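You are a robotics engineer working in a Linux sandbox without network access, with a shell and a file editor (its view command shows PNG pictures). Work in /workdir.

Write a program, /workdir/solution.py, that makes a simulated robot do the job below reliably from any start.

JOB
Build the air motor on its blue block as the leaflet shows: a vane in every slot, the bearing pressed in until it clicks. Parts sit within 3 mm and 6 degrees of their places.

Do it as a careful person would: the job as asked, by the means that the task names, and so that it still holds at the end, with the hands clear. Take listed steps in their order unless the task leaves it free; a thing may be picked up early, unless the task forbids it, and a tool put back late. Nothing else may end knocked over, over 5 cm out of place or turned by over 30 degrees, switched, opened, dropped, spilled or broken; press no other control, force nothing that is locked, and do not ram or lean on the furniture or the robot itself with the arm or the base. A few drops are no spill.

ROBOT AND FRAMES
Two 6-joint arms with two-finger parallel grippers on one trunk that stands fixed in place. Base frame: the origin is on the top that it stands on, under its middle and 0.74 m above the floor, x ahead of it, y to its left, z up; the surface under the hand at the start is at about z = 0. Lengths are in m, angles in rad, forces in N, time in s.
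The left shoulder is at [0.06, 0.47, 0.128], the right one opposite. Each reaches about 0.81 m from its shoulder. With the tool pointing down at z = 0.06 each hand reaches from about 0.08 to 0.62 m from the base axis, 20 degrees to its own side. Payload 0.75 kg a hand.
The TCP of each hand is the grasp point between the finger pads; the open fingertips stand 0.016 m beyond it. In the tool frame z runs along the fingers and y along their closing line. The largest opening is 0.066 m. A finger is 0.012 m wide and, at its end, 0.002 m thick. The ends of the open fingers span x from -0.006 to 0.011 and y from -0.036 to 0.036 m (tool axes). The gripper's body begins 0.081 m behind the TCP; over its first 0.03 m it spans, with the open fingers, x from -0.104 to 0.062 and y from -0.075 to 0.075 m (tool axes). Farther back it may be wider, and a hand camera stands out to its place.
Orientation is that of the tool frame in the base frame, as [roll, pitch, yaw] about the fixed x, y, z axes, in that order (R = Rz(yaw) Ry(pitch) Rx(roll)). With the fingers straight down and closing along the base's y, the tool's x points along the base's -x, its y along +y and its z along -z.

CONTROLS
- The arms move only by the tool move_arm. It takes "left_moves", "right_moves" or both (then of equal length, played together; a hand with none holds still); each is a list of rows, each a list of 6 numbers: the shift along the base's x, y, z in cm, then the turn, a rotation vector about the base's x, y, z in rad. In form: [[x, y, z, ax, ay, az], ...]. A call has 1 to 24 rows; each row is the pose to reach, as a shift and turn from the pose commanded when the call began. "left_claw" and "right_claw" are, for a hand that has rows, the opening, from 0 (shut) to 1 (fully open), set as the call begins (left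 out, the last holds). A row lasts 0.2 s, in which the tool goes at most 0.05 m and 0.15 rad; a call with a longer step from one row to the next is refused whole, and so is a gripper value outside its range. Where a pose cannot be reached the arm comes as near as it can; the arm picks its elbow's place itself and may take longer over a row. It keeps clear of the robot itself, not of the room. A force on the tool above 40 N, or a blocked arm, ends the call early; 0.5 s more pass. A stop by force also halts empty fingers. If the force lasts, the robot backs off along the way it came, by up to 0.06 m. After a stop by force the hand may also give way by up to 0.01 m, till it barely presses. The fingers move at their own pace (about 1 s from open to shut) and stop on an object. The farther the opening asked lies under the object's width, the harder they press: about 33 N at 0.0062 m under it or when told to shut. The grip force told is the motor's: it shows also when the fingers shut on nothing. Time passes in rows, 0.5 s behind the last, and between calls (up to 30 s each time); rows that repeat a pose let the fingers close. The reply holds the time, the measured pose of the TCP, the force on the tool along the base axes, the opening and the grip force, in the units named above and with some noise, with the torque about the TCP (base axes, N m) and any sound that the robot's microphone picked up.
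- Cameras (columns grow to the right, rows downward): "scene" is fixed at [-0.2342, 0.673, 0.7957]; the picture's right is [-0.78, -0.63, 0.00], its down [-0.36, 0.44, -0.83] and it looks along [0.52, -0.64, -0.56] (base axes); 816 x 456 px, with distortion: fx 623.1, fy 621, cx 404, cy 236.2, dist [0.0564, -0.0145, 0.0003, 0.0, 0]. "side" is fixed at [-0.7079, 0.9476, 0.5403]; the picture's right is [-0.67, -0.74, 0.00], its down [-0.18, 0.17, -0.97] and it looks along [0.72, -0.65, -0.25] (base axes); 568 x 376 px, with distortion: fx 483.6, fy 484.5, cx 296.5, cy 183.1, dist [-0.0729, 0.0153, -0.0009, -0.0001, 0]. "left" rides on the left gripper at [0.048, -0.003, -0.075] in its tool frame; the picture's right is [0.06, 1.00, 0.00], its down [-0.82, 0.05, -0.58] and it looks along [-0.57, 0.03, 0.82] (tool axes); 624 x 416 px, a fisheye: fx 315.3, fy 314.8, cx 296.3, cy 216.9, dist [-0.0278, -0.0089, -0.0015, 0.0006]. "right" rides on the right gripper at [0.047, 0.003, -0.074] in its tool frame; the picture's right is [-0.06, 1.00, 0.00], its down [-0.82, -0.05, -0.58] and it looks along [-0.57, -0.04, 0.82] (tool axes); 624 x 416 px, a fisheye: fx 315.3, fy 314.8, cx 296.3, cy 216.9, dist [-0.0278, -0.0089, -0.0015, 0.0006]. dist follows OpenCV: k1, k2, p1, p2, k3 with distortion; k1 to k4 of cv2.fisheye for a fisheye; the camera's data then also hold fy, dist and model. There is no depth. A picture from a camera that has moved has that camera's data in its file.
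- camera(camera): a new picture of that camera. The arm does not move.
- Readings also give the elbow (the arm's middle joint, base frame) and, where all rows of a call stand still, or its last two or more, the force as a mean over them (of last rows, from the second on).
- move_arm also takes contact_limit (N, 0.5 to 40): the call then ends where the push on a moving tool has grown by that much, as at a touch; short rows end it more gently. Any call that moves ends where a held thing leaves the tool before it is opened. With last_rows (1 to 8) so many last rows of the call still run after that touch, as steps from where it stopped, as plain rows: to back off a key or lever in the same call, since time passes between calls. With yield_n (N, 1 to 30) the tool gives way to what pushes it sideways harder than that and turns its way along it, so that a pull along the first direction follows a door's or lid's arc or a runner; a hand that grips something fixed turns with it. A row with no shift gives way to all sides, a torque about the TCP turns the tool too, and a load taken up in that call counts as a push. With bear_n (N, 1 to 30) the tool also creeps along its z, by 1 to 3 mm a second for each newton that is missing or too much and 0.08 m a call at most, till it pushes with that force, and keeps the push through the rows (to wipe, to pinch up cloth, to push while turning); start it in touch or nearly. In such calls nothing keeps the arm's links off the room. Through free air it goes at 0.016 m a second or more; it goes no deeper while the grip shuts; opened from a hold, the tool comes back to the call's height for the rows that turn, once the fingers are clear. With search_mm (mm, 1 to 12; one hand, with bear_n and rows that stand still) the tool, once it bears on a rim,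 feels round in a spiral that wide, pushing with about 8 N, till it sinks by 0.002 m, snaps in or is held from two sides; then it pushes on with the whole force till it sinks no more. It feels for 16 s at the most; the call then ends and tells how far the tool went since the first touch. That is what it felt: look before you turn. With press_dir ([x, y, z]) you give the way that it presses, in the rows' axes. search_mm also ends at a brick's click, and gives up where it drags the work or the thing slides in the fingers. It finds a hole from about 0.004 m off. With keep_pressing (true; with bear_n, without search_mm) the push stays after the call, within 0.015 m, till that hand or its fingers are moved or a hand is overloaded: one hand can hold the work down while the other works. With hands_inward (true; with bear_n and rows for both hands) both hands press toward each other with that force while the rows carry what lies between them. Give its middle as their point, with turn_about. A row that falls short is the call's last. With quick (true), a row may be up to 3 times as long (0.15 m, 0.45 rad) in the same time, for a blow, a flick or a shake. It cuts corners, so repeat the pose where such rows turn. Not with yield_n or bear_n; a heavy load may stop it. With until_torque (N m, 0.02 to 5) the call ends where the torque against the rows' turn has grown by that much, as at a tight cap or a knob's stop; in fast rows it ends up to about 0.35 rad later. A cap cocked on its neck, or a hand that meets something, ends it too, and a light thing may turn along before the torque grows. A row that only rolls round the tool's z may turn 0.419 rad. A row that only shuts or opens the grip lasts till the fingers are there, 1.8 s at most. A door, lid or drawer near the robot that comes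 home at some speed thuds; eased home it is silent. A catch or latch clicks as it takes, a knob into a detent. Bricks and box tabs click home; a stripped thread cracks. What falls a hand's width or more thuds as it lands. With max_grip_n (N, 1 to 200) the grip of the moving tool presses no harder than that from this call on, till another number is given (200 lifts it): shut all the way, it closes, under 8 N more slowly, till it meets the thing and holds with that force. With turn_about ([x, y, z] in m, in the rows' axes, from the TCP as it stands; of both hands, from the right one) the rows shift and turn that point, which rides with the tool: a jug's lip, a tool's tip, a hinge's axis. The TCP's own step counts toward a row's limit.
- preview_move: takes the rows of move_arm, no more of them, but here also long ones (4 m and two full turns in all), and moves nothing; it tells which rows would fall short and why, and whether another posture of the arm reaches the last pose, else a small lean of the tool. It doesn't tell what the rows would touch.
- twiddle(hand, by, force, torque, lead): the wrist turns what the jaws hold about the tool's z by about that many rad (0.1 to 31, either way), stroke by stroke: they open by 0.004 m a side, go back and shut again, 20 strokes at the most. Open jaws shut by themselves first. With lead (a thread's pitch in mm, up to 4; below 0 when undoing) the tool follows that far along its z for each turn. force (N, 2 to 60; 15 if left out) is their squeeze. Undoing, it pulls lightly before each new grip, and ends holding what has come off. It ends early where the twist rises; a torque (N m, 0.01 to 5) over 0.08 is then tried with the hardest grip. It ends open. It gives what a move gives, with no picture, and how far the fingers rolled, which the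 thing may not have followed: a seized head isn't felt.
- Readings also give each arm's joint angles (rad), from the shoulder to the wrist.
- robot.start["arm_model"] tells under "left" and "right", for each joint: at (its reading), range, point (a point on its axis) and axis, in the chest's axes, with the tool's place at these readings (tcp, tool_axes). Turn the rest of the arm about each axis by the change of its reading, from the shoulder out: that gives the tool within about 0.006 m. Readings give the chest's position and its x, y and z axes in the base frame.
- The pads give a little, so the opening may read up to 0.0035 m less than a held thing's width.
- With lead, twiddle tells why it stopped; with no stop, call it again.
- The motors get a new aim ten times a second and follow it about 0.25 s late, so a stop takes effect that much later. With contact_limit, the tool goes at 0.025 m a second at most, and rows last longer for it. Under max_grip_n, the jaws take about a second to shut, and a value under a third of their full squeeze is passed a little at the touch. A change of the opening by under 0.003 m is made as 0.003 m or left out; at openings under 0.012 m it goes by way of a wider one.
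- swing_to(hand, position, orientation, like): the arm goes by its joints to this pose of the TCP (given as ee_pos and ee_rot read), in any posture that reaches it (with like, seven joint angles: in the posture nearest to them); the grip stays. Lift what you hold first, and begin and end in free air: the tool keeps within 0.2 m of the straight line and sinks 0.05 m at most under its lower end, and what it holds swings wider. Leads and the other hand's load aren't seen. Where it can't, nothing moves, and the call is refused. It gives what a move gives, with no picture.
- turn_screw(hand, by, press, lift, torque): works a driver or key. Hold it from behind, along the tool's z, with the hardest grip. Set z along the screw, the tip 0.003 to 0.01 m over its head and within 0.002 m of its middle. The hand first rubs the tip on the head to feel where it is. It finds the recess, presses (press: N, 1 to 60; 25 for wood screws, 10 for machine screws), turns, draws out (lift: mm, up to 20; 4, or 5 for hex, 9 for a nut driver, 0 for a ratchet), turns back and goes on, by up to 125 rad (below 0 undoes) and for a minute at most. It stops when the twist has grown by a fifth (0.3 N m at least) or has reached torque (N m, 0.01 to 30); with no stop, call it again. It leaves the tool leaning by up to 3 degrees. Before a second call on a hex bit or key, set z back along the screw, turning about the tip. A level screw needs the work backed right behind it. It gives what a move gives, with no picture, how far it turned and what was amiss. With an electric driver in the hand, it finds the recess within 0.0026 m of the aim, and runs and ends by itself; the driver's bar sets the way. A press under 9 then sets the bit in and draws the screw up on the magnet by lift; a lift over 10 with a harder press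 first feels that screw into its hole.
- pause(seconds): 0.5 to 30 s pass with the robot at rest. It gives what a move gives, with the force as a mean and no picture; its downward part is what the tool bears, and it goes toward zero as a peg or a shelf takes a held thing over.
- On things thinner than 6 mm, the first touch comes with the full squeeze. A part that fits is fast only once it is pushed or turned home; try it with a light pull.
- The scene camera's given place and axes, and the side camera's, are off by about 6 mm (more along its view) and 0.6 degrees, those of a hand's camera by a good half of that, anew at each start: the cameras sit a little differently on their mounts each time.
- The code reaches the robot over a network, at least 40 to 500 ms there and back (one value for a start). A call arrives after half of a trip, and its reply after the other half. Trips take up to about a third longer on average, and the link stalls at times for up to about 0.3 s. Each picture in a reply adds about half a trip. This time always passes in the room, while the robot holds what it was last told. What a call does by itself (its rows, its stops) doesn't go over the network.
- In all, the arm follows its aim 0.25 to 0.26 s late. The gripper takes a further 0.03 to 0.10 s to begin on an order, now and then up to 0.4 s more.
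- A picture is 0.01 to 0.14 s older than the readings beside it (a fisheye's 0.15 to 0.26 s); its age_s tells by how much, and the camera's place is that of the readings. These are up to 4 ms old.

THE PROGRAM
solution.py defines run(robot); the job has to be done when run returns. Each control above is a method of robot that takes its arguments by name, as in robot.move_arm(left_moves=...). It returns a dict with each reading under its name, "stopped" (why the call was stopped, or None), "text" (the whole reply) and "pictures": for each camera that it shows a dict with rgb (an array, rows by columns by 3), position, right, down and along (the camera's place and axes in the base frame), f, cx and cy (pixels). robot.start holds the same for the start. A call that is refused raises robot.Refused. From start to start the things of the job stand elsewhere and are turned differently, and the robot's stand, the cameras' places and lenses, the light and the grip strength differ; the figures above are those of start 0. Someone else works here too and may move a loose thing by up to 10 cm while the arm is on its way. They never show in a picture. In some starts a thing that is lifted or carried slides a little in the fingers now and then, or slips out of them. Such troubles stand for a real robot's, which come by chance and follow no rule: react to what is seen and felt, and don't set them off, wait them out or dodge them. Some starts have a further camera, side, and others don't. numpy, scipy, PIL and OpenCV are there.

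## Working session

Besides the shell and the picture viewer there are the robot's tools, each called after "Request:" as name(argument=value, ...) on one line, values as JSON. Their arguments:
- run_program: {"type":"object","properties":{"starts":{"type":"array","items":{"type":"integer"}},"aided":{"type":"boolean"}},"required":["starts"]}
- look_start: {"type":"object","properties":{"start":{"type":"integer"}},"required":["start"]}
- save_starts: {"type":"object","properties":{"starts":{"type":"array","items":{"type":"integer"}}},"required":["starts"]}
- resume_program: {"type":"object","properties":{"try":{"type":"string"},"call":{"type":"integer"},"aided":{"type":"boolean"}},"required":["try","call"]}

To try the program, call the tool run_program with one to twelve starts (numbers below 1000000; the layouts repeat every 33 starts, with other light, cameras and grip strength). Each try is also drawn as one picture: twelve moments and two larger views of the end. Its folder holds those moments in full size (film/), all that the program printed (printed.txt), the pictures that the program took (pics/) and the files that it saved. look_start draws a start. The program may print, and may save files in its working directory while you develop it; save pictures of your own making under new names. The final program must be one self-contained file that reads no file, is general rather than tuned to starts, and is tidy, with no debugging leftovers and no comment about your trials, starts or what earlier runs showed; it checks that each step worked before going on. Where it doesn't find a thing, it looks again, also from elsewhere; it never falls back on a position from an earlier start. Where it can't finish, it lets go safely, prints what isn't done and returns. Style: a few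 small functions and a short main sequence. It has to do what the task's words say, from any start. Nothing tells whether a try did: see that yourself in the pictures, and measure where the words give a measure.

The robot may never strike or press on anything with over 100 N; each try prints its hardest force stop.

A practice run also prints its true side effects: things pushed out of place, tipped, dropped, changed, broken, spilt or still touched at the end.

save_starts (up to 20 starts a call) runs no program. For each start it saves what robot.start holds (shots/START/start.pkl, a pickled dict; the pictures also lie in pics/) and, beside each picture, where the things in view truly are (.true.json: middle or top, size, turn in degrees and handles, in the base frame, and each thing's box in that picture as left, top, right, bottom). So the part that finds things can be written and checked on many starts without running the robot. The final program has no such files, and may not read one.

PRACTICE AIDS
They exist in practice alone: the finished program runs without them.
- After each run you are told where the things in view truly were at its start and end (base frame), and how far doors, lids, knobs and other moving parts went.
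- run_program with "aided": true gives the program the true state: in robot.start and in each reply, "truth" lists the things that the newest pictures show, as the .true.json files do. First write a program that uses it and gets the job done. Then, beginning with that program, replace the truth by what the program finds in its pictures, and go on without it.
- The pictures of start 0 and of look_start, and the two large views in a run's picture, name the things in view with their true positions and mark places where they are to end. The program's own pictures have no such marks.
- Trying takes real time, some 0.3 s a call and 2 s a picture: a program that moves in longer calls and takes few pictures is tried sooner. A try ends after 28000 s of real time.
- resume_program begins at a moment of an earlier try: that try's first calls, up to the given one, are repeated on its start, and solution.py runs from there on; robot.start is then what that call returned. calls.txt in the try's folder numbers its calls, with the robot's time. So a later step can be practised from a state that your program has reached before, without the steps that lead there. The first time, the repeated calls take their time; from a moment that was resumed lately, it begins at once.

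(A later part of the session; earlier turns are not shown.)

Request:
run_program(starts=[313,314,315,316,317,318,319,320,321,322,323,324])

```text
start 313: the program ran to its end; ended at 692 s after 333 calls; force stops 0; side effects: none; picture: runs/090_start313/film.png
truly, at the start (base frame, m): motor bench block middle [0.247, 0.091, 0.017], turned -88.0 degrees; motor cylinder middle [0.448, 0.089, 0.023], turned -174.0 degrees; dowel pin middle [0.276, 0.226, 0.039], turned -77.0 degrees; motor rotor middle [0.364, 0.058, 0.042], turned -120.0 degrees; rotor vane middle [0.091, -0.107, 0.028], turned 27.0 degrees; rotor vane middle [0.107, -0.139, 0.028], turned 27.0 degrees; rotor vane middle [0.124, -0.171, 0.028], turned 27.0 degrees; rotor vane middle [0.14, -0.203, 0.028], turned 27.0 degrees; rotor vane middle [0.157, -0.235, 0.028], turned 27.0 degrees; rotor vane middle [0.173, -0.266, 0.028], turned 27.0 degrees; front end plate middle [0.297, -0.117, 0.006], turned 157.0 degrees; ball bearing middle [0.128, -0.036, 0.004], turned 1.0 degrees; rotor holder middle [0.267, 0.263, 0.01], turned -77.0 degrees; vane holder middle [0.132, -0.187, 0.009], turned -63.0 degrees; air motor leaflet middle [0.619, -0.047, 0.133], turned -88.0 degrees
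truly, at the end (base frame, m): motor bench block middle [0.247, 0.091, 0.017], turned -88.0 degrees; motor cylinder middle [0.246, 0.091, 0.053], turned -88.0 degrees; dowel pin middle [0.271, 0.092, 0.048], turned -178.0 degrees; motor rotor middle [0.337, 0.122, 0.02], turned -158.0 degrees; rotor vane middle [0.091, -0.107, 0.028], turned 27.0 degrees; rotor vane middle [0.107, -0.139, 0.028], turned 27.0 degrees; rotor vane middle [0.124, -0.171, 0.028], turned 27.0 degrees; rotor vane middle [0.14, -0.203, 0.028], turned 27.0 degrees; rotor vane middle [0.157, -0.235, 0.028], turned 27.0 degrees; rotor vane middle [0.173, -0.266, 0.028], turned 27.0 degrees; front end plate middle [0.297, -0.117, 0.006], turned 157.0 degrees; ball bearing middle [0.128, -0.036, 0.004], turned 1.0 degrees; rotor holder middle [0.267, 0.262, 0.01], turned -77.0 degrees
Stopped, as the rotor is out of reach. Not done: set rotor, square rotor, set vane, set vane, set vane, set vane, set vane, set vane, check vanes, set plate, set bearing, press bearing

start 314: the program ran to its end; ended at 1379 s after 697 calls; force stops 0; side effects: none; picture: runs/090_start314/film.png
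truly, at the start (base frame, m): motor bench block middle [0.259, 0.039, 0.017], turned -132.0 degrees; motor cylinder middle [0.282, -0.153, 0.023], turned -108.0 degrees; dowel pin middle [0.213, 0.218, 0.039], turned -120.0 degrees; motor rotor middle [0.076, 0.096, 0.042], turned 122.0 degrees; rotor vane middle [0.191, -0.11, 0.028], turned -10.0 degrees; rotor vane middle [0.184, -0.146, 0.028], turned -10.0 degrees; rotor vane middle [0.178, -0.181, 0.028], turned -10.0 degrees; rotor vane middle [0.172, -0.217, 0.028], turned -10.0 degrees; rotor vane middle [0.166, -0.252, 0.028], turned -10.0 degrees; rotor vane middle [0.16, -0.288, 0.028], turned -10.0 degrees; front end plate middle [0.107, 0.008, 0.006], turned 133.0 degrees; ball bearing middle [0.207, -0.352, 0.004], turned -14.0 degrees; air motor leaflet middle [0.463, -0.086, 0.133], turned -89.0 degrees; vane holder middle [0.175, -0.199, 0.009], turned -100.0 degrees; rotor holder middle [0.232, 0.251, 0.01], turned -120.0 degrees
truly, at the end (base frame, m): motor bench block middle [0.259, 0.039, 0.017], turned -132.0 degrees; motor cylinder middle [0.259, 0.038, 0.053], turned -130.0 degrees; dowel pin middle [0.278, 0.023, 0.048], turned 138.0 degrees; motor rotor middle [0.259, 0.039, 0.061], turned 169.0 degrees; rotor vane middle [0.273, 0.036, 0.052], turned -12.0 degrees; rotor vane middle [0.263, 0.026, 0.052], turned 107.0 degrees; rotor vane middle [0.254, 0.053, 0.052], turned 109.0 degrees; rotor vane middle [0.244, 0.042, 0.052], turned 169.0 degrees; front end plate middle [0.259, 0.038, 0.081], turned -130.0 degrees; ball bearing middle [0.259, 0.038, 0.085], turned -85.0 degrees; rotor holder middle [0.232, 0.25, 0.01], turned -119.0 degrees

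start 315: the program ran to its end; ended at 1068 s after 603 calls; force stops 0; side effects: none; picture: runs/090_start315/film.png
truly, at the start (base frame, m): motor bench block middle [0.313, -0.059, 0.017], turned -8.0 degrees; motor cylinder middle [0.172, 0.171, 0.023], turned -113.0 degrees; dowel pin middle [0.396, 0.166, 0.039], turned -53.0 degrees; motor rotor middle [0.211, 0.049, 0.042], turned 12.0 degrees; rotor vane middle [0.266, -0.254, 0.028], turned 5.0 degrees; rotor vane middle [0.269, -0.29, 0.028], turned 5.0 degrees; rotor vane middle [0.273, -0.326, 0.028], turned 5.0 degrees; rotor vane middle [0.276, -0.362, 0.028], turned 5.0 degrees; rotor vane middle [0.279, -0.398, 0.028], turned 5.0 degrees; rotor vane middle [0.282, -0.434, 0.028], turned 5.0 degrees; front end plate middle [0.367, -0.252, 0.006], turned 36.0 degrees; ball bearing middle [0.108, -0.151, 0.004], turned 115.0 degrees; vane holder middle [0.274, -0.344, 0.009], turned -85.0 degrees; rotor holder middle [0.373, 0.196, 0.01], turned -53.0 degrees; fuse stand middle [0.275, 0.79, 0.007], turned 0.0 degrees
truly, at the end (base frame, m): motor bench block middle [0.313, -0.059, 0.017], turned -8.0 degrees; motor cylinder middle [0.313, -0.059, 0.053], turned -8.0 degrees; dowel pin middle [0.316, -0.034, 0.05], turned -65.0 degrees; motor rotor middle [0.313, -0.059, 0.061], turned -6.0 degrees; rotor vane middle [0.304, -0.071, 0.052], turned 53.0 degrees; rotor vane middle [0.318, -0.072, 0.052], turned 114.0 degrees; rotor vane middle [0.296, -0.057, 0.052], turned -7.0 degrees; rotor vane middle [0.327, -0.06, 0.052], turned 174.0 degrees; rotor vane middle [0.307, -0.046, 0.052], turned -66.0 degrees; rotor vane middle [0.321, -0.048, 0.052], turned 54.0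 degrees; front end plate middle [0.313, -0.059, 0.081], turned -8.0 degrees; ball bearing middle [0.313, -0.059, 0.085], turned 78.0 degrees; vane holder middle [0.275, -0.347, 0.009], turned -85.0 degrees; fuse stand middle [0.275, 0.79, 0.007], turned 0.0 degrees

start 316: the program ran to its end; ended at 1547 s after 761 calls; force stops 0; side effects: none; picture: runs/090_start316/film.png
truly, at the start (base frame, m): motor bench block middle [0.42, 0.122, 0.017], turned -180.0 degrees; motor cylinder middle [0.327, -0.195, 0.023], turned -167.0 degrees; dowel pin middle [0.152, 0.224, 0.039], turned -93.0 degrees; motor rotor middle [0.281, 0.13, 0.042], turned 101.0 degrees; rotor vane middle [0.132, -0.044, 0.028], turned 24.0 degrees; rotor vane middle [0.146, -0.077, 0.028], turned 24.0 degrees; rotor vane middle [0.161, -0.11, 0.028], turned 24.0 degrees; rotor vane middle [0.175, -0.143, 0.028], turned 24.0 degrees; rotor vane middle [0.19, -0.175, 0.028], turned 24.0 degrees; rotor vane middle [0.204, -0.208, 0.028], turned 24.0 degrees; front end plate middle [0.128, 0.062, 0.006], turned -95.0 degrees; ball bearing middle [0.46, -0.265, 0.004], turned -54.0 degrees; vane holder middle [0.168, -0.126, 0.009], turned -66.0 degrees; rotor holder middle [0.154, 0.262, 0.01], turned -93.0 degrees; air motor leaflet middle [0.599, 0.006, 0.133], turned -90.0 degrees
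truly, at the end (base frame, m): motor bench block middle [0.42, 0.122, 0.017], turned 180.0 degrees; motor cylinder middle [0.419, 0.121, 0.053], turned -179.0 degrees; dowel pin middle [0.42, 0.097, 0.048], turned 32.0 degrees; motor rotor middle [0.42, 0.121, 0.061], turned 0.0 degrees; rotor vane middle [0.436, 0.122, 0.052], turned 3.0 degrees; rotor vane middle [0.428, 0.108, 0.052], turned -57.0 degrees; rotor vane middle [0.428, 0.136, 0.052], turned 63.0 degrees; rotor vane middle [0.413, 0.134, 0.052], turned -57.0 degrees; rotor vane middle [0.405, 0.121, 0.052], turned 2.0 degrees; rotor vane middle [0.412, 0.108, 0.052], turned 60.0 degrees; front end plate middle [0.42, 0.121, 0.081], turned 180.0 degrees; ball bearing middle [0.42, 0.121, 0.085], turned 25.0 degrees

start 317: the program ran to its end; ended at 1097 s after 649 calls; force stops 1, the hardest at 40 N; side effects: none; picture: runs/090_start317/film.png
truly, at the start (base frame, m): motor bench block middle [0.363, -0.245, 0.017], turned 53.0 degrees; motor cylinder middle [0.348, 0.101, 0.023], turned 86.0 degrees; dowel pin middle [0.256, 0.192, 0.039], turned -60.0 degrees; motor rotor middle [0.136, -0.009, 0.042], turned 63.0 degrees; rotor vane middle [0.173, -0.146, 0.028], turned -26.0 degrees; rotor vane middle [0.158, -0.179, 0.028], turned -26.0 degrees; rotor vane middle [0.142, -0.211, 0.028], turned -26.0 degrees; rotor vane middle [0.126, -0.244, 0.028], turned -26.0 degrees; rotor vane middle [0.111, -0.276, 0.028], turned -26.0 degrees; rotor vane middle [0.095, -0.309, 0.028], turned -26.0 degrees; front end plate middle [0.363, -0.014, 0.006], turned -125.0 degrees; ball bearing middle [0.251, -0.326, 0.004], turned -172.0 degrees; vane holder middle [0.134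, -0.227, 0.009], turned -116.0 degrees; rotor holder middle [0.237, 0.225, 0.01], turned -60.0 degrees
truly, at the end (base frame, m): motor bench block middle [0.363, -0.245, 0.017], turned 53.0 degrees; motor cylinder middle [0.363, -0.245, 0.053], turned 53.0 degrees; dowel pin middle [0.344, -0.23, 0.048], turned -157.0 degrees; motor rotor middle [0.363, -0.245, 0.061], turned -7.0 degrees; rotor vane middle [0.357, -0.232, 0.052], turned 112.0 degrees; rotor vane middle [0.348, -0.243, 0.052], turned 173.0 degrees; rotor vane middle [0.371, -0.234, 0.052], turned -127.0 degrees; rotor vane middle [0.355, -0.256, 0.052], turned -128.0 degrees; rotor vane middle [0.378, -0.247, 0.052], turned 173.0 degrees; rotor vane middle [0.368, -0.258, 0.052], turned 113.0 degrees; front end plate middle [0.363, -0.245, 0.081], turned 52.0 degrees; ball bearing middle [0.363, -0.245, 0.085], turned -150.0 degrees; fuse stand middle [0.225, 0.84, 0.007], turned 0.0 degrees

start 318: the program ran to its end; ended at 1097 s after 664 calls; force stops 0; side effects: none; picture: runs/090_start318/film.png
truly, at the start (base frame, m): motor bench block middle [0.323, -0.09, 0.017], turned -114.0 degrees; motor cylinder middle [0.194, -0.001, 0.023], turned -108.0 degrees; dowel pin middle [0.314, 0.191, 0.039], turned -61.0 degrees; motor rotor middle [0.094, 0.078, 0.042], turned -97.0 degrees; rotor vane middle [0.134, -0.217, 0.028], turned 18.0 degrees; rotor vane middle [0.146, -0.251, 0.028], turned 18.0 degrees; rotor vane middle [0.157, -0.285, 0.028], turned 18.0 degrees; rotor vane middle [0.169, -0.32, 0.028], turned 18.0 degrees; rotor vane middle [0.18, -0.354, 0.028], turned 18.0 degrees; rotor vane middle [0.191, -0.388, 0.028], turned 18.0 degrees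; front end plate middle [0.234, -0.526, 0.006], turned -52.0 degrees; ball bearing middle [0.317, -0.276, 0.004], turned 170.0 degrees; rotor holder middle [0.295, 0.224, 0.01], turned -61.0 degrees; fuse stand middle [0.275, 0.79, 0.007], turned 0.0 degrees; vane holder middle [0.163, -0.303, 0.009], turned -72.0 degrees
truly, at the end (base frame, m): motor bench block middle [0.323, -0.09, 0.017], turned -114.0 degrees; motor cylinder middle [0.323, -0.09, 0.053], turned -113.0 degrees; dowel pin middle [0.346, -0.1, 0.048], turned -26.0 degrees; motor rotor middle [0.323, -0.09, 0.061], turned -114.0 degrees; rotor vane middle [0.308, -0.092, 0.052], turned 4.0 degrees; rotor vane middle [0.315, -0.079, 0.052], turned -54.0 degrees; rotor vane middle [0.317, -0.104, 0.052], turned 67.0 degrees; rotor vane middle [0.329, -0.077, 0.052], turned 66.0 degrees; rotor vane middle [0.332, -0.102, 0.052], turned 126.0 degrees; rotor vane middle [0.337, -0.089, 0.052], turned -174.0 degrees; front end plate middle [0.324, -0.09, 0.081], turned -113.0 degrees; ball bearing middle [0.324, -0.09, 0.085], turned 176.0 degrees; vane holder middle [0.167, -0.299, 0.009], turned -71.0 degrees

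start 319: the program ran to its end; ended at 1922 s after 862 calls; force stops 0; side effects: motor bearing on the floor; picture: runs/090_start319/film.png
truly, at the start (base frame, m): motor bench block middle [0.174, -0.091, 0.017], turned -96.0 degrees; motor cylinder middle [0.096, -0.272, 0.023], turned 80.0 degrees; dowel pin middle [0.315, -0.019, 0.039], turned -105.0 degrees; motor rotor middle [0.405, 0.15, 0.042], turned 134.0 degrees; rotor vane middle [0.265, -0.202, 0.028], turned -21.0 degrees; rotor vane middle [0.252, -0.236, 0.028], turned -21.0 degrees; rotor vane middle [0.239, -0.27, 0.028], turned -21.0 degrees; rotor vane middle [0.226, -0.303, 0.028], turned -21.0 degrees; rotor vane middle [0.213, -0.337, 0.028], turned -21.0 degrees; rotor vane middle [0.2, -0.37, 0.028], turned -21.0 degrees; front end plate middle [0.386, -0.423, 0.006], turned 167.0 degrees; ball bearing middle [0.286, -0.563, 0.004], turned -123.0 degrees; vane holder middle [0.232, -0.286, 0.009], turned -111.0 degrees; air motor leaflet middle [0.535, -0.149, 0.133], turned -93.0 degrees; fuse stand middle [0.225, 0.74, 0.007], turned 0.0 degrees
truly, at the end (base frame, m): motor bench block middle [0.174, -0.091, 0.017], turned -96.0 degrees; motor cylinder middle [0.174, -0.092, 0.053], turned -97.0 degrees; dowel pin middle [0.198, -0.094, 0.048], turned -6.0 degrees; motor rotor middle [0.174, -0.091, 0.061], turned 86.0 degrees; rotor vane middle [0.187, -0.085, 0.052], turned -153.0 degrees; rotor vane middle [0.185, -0.099, 0.052], turned 145.0 degrees; rotor vane middle [0.174, -0.076, 0.052], turned 85.0 degrees; rotor vane middle [0.172, -0.105, 0.052], turned 86.0 degrees; rotor vane middle [0.162, -0.084, 0.052], turned 146.0 degrees; rotor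 vane middle [0.16, -0.098, 0.052], turned -156.0 degrees; front end plate middle [0.174, -0.091, 0.081], turned -97.0 degrees; ball bearing middle [-0.84, 0.892, -0.726], turned -70.0 degrees; vane holder middle [0.237, -0.282, 0.009], turned -110.0 degrees
Stopped, as the bearing cannot be found. Not done: set bearing, press bearing

start 320: the program ran to its end; ended at 1175 s after 657 calls; force stops 0; side effects: none; picture: runs/090_start320/film.png
truly, at the start (base frame, m): motor bench block middle [0.287, 0.052, 0.017], turned -116.0 degrees; motor cylinder middle [0.419, 0.089, 0.023], turned -14.0 degrees; dowel pin middle [0.197, 0.206, 0.039], turned -103.0 degrees; motor rotor middle [0.295, 0.17, 0.042], turned 104.0 degrees; rotor vane middle [0.282, -0.105, 0.028], turned -6.0 degrees; rotor vane middle [0.278, -0.141, 0.028], turned -6.0 degrees; rotor vane middle [0.275, -0.177, 0.028], turned -6.0 degrees; rotor vane middle [0.271, -0.213, 0.028], turned -6.0 degrees; rotor vane middle [0.268, -0.249, 0.028], turned -6.0 degrees; rotor vane middle [0.264, -0.284, 0.028], turned -6.0 degrees; front end plate middle [0.429, -0.32, 0.006], turned -7.0 degrees; ball bearing middle [0.425, -0.04, 0.004], turned -38.0 degrees; vane holder middle [0.273, -0.195, 0.009], turned -96.0 degrees; rotor holder middle [0.206, 0.243, 0.01], turned -103.0 degrees; air motor leaflet middle [0.609, -0.083, 0.133], turned -90.0 degrees
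truly, at the end (base frame, m): motor bench block middle [0.287, 0.052, 0.017], turned -116.0 degrees; motor cylinder middle [0.287, 0.051, 0.053], turned -114.0 degrees; dowel pin middle [0.31, 0.041, 0.048], turned 155.0 degrees; motor rotor middle [0.288, 0.052, 0.061], turned 126.0 degrees; rotor vane middle [0.301, 0.053, 0.052], turned 6.0 degrees; rotor vane middle [0.296, 0.04, 0.052], turned 127.0 degrees; rotor vane middle [0.294, 0.066, 0.052], turned 66.0 degrees; rotor vane middle [0.282, 0.039, 0.052], turned 65.0 degrees; front end plate middle [0.288, 0.052, 0.081], turned -115.0 degrees; ball bearing middle [0.288, 0.052, 0.085], turned -36.0 degrees

start 321: the program ran to its end; ended at 1065 s after 631 calls; force stops 0; side effects: none; picture: runs/090_start321/film.png
truly, at the start (base frame, m): motor bench block middle [0.324, -0.096, 0.017], turned -97.0 degrees; motor cylinder middle [0.236, 0.072, 0.023], turned -72.0 degrees; dowel pin middle [0.193, 0.202, 0.039], turned -63.0 degrees; motor rotor middle [0.137, 0.014, 0.042], turned -129.0 degrees; rotor vane middle [0.177, -0.094, 0.028], turned 1.0 degrees; rotor vane middle [0.178, -0.13, 0.028], turned 1.0 degrees; rotor vane middle [0.178, -0.166, 0.028], turned 1.0 degrees; rotor vane middle [0.179, -0.202, 0.028], turned 1.0 degrees; rotor vane middle [0.179, -0.238, 0.028], turned 1.0 degrees; rotor vane middle [0.18, -0.274, 0.028], turned 1.0 degrees; front end plate middle [0.35, -0.402, 0.006], turned 77.0 degrees; ball bearing middle [0.05, -0.115, 0.004], turned -97.0 degrees; rotor holder middle [0.176, 0.236, 0.01], turned -63.0 degrees; vane holder middle [0.178, -0.184, 0.009], turned -89.0 degrees; air motor leaflet middle [0.524, -0.054, 0.133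], turned -89.0 degrees
truly, at the end (base frame, m): motor bench block middle [0.324, -0.096, 0.017], turned -97.0 degrees; motor cylinder middle [0.324, -0.096, 0.053], turned -97.0 degrees; dowel pin middle [0.348, -0.099, 0.048], turned -5.0 degrees; motor rotor middle [0.324, -0.096, 0.061], turned -155.0 degrees; rotor vane middle [0.336, -0.09, 0.052], turned -155.0 degrees; rotor vane middle [0.335, -0.104, 0.052], turned 145.0 degrees; rotor vane middle [0.325, -0.082, 0.052], turned -96.0 degrees; rotor vane middle [0.322, -0.11, 0.052], turned 83.0 degrees; rotor vane middle [0.312, -0.088, 0.052], turned -36.0 degrees; rotor vane middle [0.311, -0.102, 0.052], turned 24.0 degrees; front end plate middle [0.324, -0.095, 0.081], turned -98.0 degrees; ball bearing middle [0.324, -0.095, 0.085], turned -136.0 degrees; fuse stand middle [0.225, 0.84, 0.007], turned 0.0 degrees

start 322: the program ran to its end; ended at 1757 s after 812 calls; force stops 0; side effects: none; picture: runs/090_start322/film.png
truly, at the start (base frame, m): motor bench block middle [0.293, 0.02, 0.017], turned -144.0 degrees; motor cylinder middle [0.287, -0.219, 0.023], turned -133.0 degrees; dowel pin middle [0.279, 0.205, 0.039], turned -85.0 degrees; motor rotor middle [0.142, 0.16, 0.042], turned -133.0 degrees; rotor vane middle [0.082, -0.125, 0.028], turned 19.0 degrees; rotor vane middle [0.094, -0.159, 0.028], turned 19.0 degrees; rotor vane middle [0.105, -0.194, 0.028], turned 19.0 degrees; rotor vane middle [0.117, -0.228, 0.028], turned 19.0 degrees; rotor vane middle [0.129, -0.262, 0.028], turned 19.0 degrees; rotor vane middle [0.14, -0.296, 0.028], turned 19.0 degrees; front end plate middle [0.194, -0.421, 0.006], turned -159.0 degrees; ball bearing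 middle [0.36, -0.407, 0.004], turned -137.0 degrees; air motor leaflet middle [0.544, -0.032, 0.133], turned -93.0 degrees; rotor holder middle [0.276, 0.243, 0.01], turned -85.0 degrees; vane holder middle [0.111, -0.211, 0.009], turned -71.0 degrees
truly, at the end (base frame, m): motor bench block middle [0.293, 0.02, 0.017], turned -144.0 degrees; motor cylinder middle [0.293, 0.019, 0.053], turned -144.0 degrees; motor rotor middle [0.293, 0.019, 0.061], turned -144.0 degrees; front end plate middle [0.293, 0.019, 0.081], turned -144.0 degrees; ball bearing middle [0.293, 0.019, 0.085], turned -43.0 degrees; fuse stand middle [0.225, 0.84, 0.007], turned 0.0 degrees; rotor holder middle [0.277, 0.244, 0.01], turned -85.0 degrees

start 323: the program ran to its end; ended at 1071 s after 618 calls; force stops 0; side effects: none; picture: runs/090_start323/film.png
truly, at the start (base frame, m): motor bench block middle [0.14, 0.022, 0.017], turned 8.0 degrees; motor cylinder middle [0.307, -0.025, 0.023], turned 65.0 degrees; dowel pin middle [0.371, 0.173, 0.039], turned -112.0 degrees; motor rotor middle [0.15, 0.152, 0.042], turned -112.0 degrees; rotor vane middle [0.146, -0.217, 0.028], turned 11.0 degrees; rotor vane middle [0.153, -0.253, 0.028], turned 11.0 degrees; rotor vane middle [0.16, -0.288, 0.028], turned 11.0 degrees; rotor vane middle [0.167, -0.323, 0.028], turned 11.0 degrees; rotor vane middle [0.174, -0.359, 0.028], turned 11.0 degrees; rotor vane middle [0.181, -0.394, 0.028], turned 11.0 degrees; front end plate middle [0.411, 0.089, 0.006], turned 90.0 degrees; ball bearing middle [0.341, -0.233, 0.004], turned -100.0 degrees; vane holder middle [0.164, -0.306, 0.009], turned -79.0 degrees; rotor holder middle [0.385, 0.208,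 0.01], turned -112.0 degrees; air motor leaflet middle [0.587, -0.069, 0.133], turned -88.0 degrees; fuse stand middle [0.275, 0.79, 0.007], turned 0.0 degrees
truly, at the end (base frame, m): motor bench block middle [0.14, 0.022, 0.017], turned 8.0 degrees; motor cylinder middle [0.139, 0.022, 0.053], turned 7.0 degrees; dowel pin middle [0.136, 0.046, 0.048], turned -141.0 degrees; motor rotor middle [0.139, 0.022, 0.061], turned -111.0 degrees; rotor vane middle [0.135, 0.008, 0.052], turned 69.0 degrees; rotor vane middle [0.149, 0.011, 0.052], turned 129.0 degrees; rotor vane middle [0.126, 0.02, 0.052], turned 9.0 degrees; rotor vane middle [0.153, 0.024, 0.052], turned 9.0 degrees; rotor vane middle [0.144, 0.035, 0.052], turned -112.0 degrees; rotor vane middle [0.131, 0.033, 0.052], turned 130.0 degrees; front end plate middle [0.139, 0.022, 0.081], turned 8.0 degrees; ball bearing middle [0.139, 0.022, 0.085], turned -32.0 degrees; vane holder middle [0.166, -0.302, 0.009], turned -79.0 degrees

start 324: the program ran to its end; ended at 1368 s after 695 calls; force stops 0; side effects: none; picture: runs/090_start324/film.png
truly, at the start (base frame, m): motor bench block middle [0.337, 0.061, 0.017], turned -123.0 degrees; motor cylinder middle [0.195, 0.019, 0.023], turned 22.0 degrees; dowel pin middle [0.233, 0.223, 0.039], turned -115.0 degrees; motor rotor middle [0.106, 0.168, 0.042], turned -157.0 degrees; rotor vane middle [0.138, -0.223, 0.028], turned 26.0 degrees; rotor vane middle [0.153, -0.255, 0.028], turned 26.0 degrees; rotor vane middle [0.169, -0.287, 0.028], turned 26.0 degrees; rotor vane middle [0.185, -0.319, 0.028], turned 26.0 degrees; rotor vane middle [0.201, -0.352, 0.028], turned 26.0 degrees; rotor vane middle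 [0.217, -0.384, 0.028], turned 26.0 degrees; front end plate middle [0.256, -0.112, 0.006], turned -163.0 degrees; ball bearing middle [0.119, -0.02, 0.004], turned 161.0 degrees; air motor leaflet middle [0.575, 0.03, 0.133], turned -90.0 degrees; rotor holder middle [0.248, 0.258, 0.01], turned -115.0 degrees; vane holder middle [0.177, -0.303, 0.009], turned -64.0 degrees
truly, at the end (base frame, m): motor bench block middle [0.337, 0.061, 0.017], turned -123.0 degrees; motor cylinder middle [0.338, 0.061, 0.053], turned -124.0 degrees; motor rotor middle [0.337, 0.06, 0.061], turned 178.0 degrees; front end plate middle [0.337, 0.06, 0.081], turned -123.0 degrees; ball bearing middle [0.337, 0.06, 0.085], turned -112.0 degrees; fuse stand middle [0.225, 0.84, 0.007], turned 0.0 degrees; vane holder middle [0.182, -0.3, 0.009], turned -62.0 degrees; rotor holder middle [0.25, 0.257, 0.01], turned -114.0 degrees
```

```bash
cd /workdir && ls && ls runs | tail -15 && ls runs/090_start313 runs/090_start319 && cmp solution.py final_v19a.py && wc src/*.py
```

```text
base.py
build.sh
cal.pkl
core.py
dbg.py
dev_creep.py
dev_drag.py
dev_from.py
dev_hooks.py
dev_lost.py
dev_prev.py
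dev_prev2.py
dev_prev3.py
dev_rep.py
dev_run1.py
dev_run2.py
dev_run3.py
dev_run4.py
dev_turn.py
dev_uns.py
dev_x.py
dry.py
final_v17a.py
final_v19a.py
from.sh
land.npy
lay.py
lg.sh
lib.py
mont.py
old
ov.py
ovs.py
p1.py
p10a.py
p10b.py
p13a.py
p13b.py
p13c.py
p13d.py
p13e.py
p13f.py
p13g.py
p13h.py
p14a.py
p14b.py
p14c.py
p14d.py
p15a.py
p15b.py
p15c.py
p15d.py
p15e.py
p15f.py
p15g.py
p16a.py
p16b.py
p17a.py
p17b.py
p17c.py
p17d.py
p18a.py
p18b.py
p19a.py
p19b.py
p19c.py
p19d.py
p19e.py
p2.py
p3.py
p4.py
p5.py
p6.py
p8a.py
p8b.py
p8c.py
p8d.py
p8e.py
p8f.py
pics
plot.py
raw.py
runs
shots
sm.sh
sm2.sh
solution.py
src
src_ctx10
src_ctx11
src_ctx12
src_ctx13
src_ctx14
src_ctx15
src_ctx16
src_ctx17
src_ctx18
src_ctx19
src_ctx4
src_ctx5
src_ctx6
src_ctx7
src_ctx8
src_ctx9
start0
sub.py
t10.py
t100.py
t101.py
t102.py
t103.py
t104.py
t105.py
t106.py
t107.py
t108.py
t11.py
t12.py
t13.py
t14.py
t15.py
t16.py
t17.py
t18.py
t19.py
t20.py
t21.py
t22.py
t23.py
t24.py
t25.py
t26.py
t27.py
t28.py
t29.py
t30.py
t31.py
t32.py
t33.py
t40.py
t41.py
t42.py
t43.py
t44.py
t45.py
t46.py
t47.py
t48.py
t48b.py
t49.py
t50.py
t51.py
t52.py
t53.py
t54.py
t55.py
t56.py
t57.py
t58.py
t60.py
t61.py
t62.py
t63.py
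t64.py
t65.py
t66.py
t70.py
t71.py
t72.py
t73.py
t74.py
t75.py
t76.py
t80.py
t81.py
t82.py
t83.py
t90.py
t91.py
t92.py
t93.py
t94.py
t95.py
t96.py
t97.py
t98.py
t99.py
v
089_start310
089_start311
089_start312
090_start313
090_start314
090_start315
090_start316
090_start317
090_start318
090_start319
090_start320
090_start321
090_start322
090_start323
090_start324
runs/090_start313:
calls.txt
film
film.png
pics
printed.txt
solution.py

runs/090_start319:
calls.txt
film
film.png
pics
printed.txt
solution.py
  116   463  3242 src/a_geometry.py
  130   918  7070 src/b_pictures.py
  312  2068 15468 src/c_outlines.py
  292  1910 15431 src/d_arm.py
  304  1948 15852 src/e_finding.py
  797  4917 38283 src/f_steps.py
 1951 12224 95346 total
```

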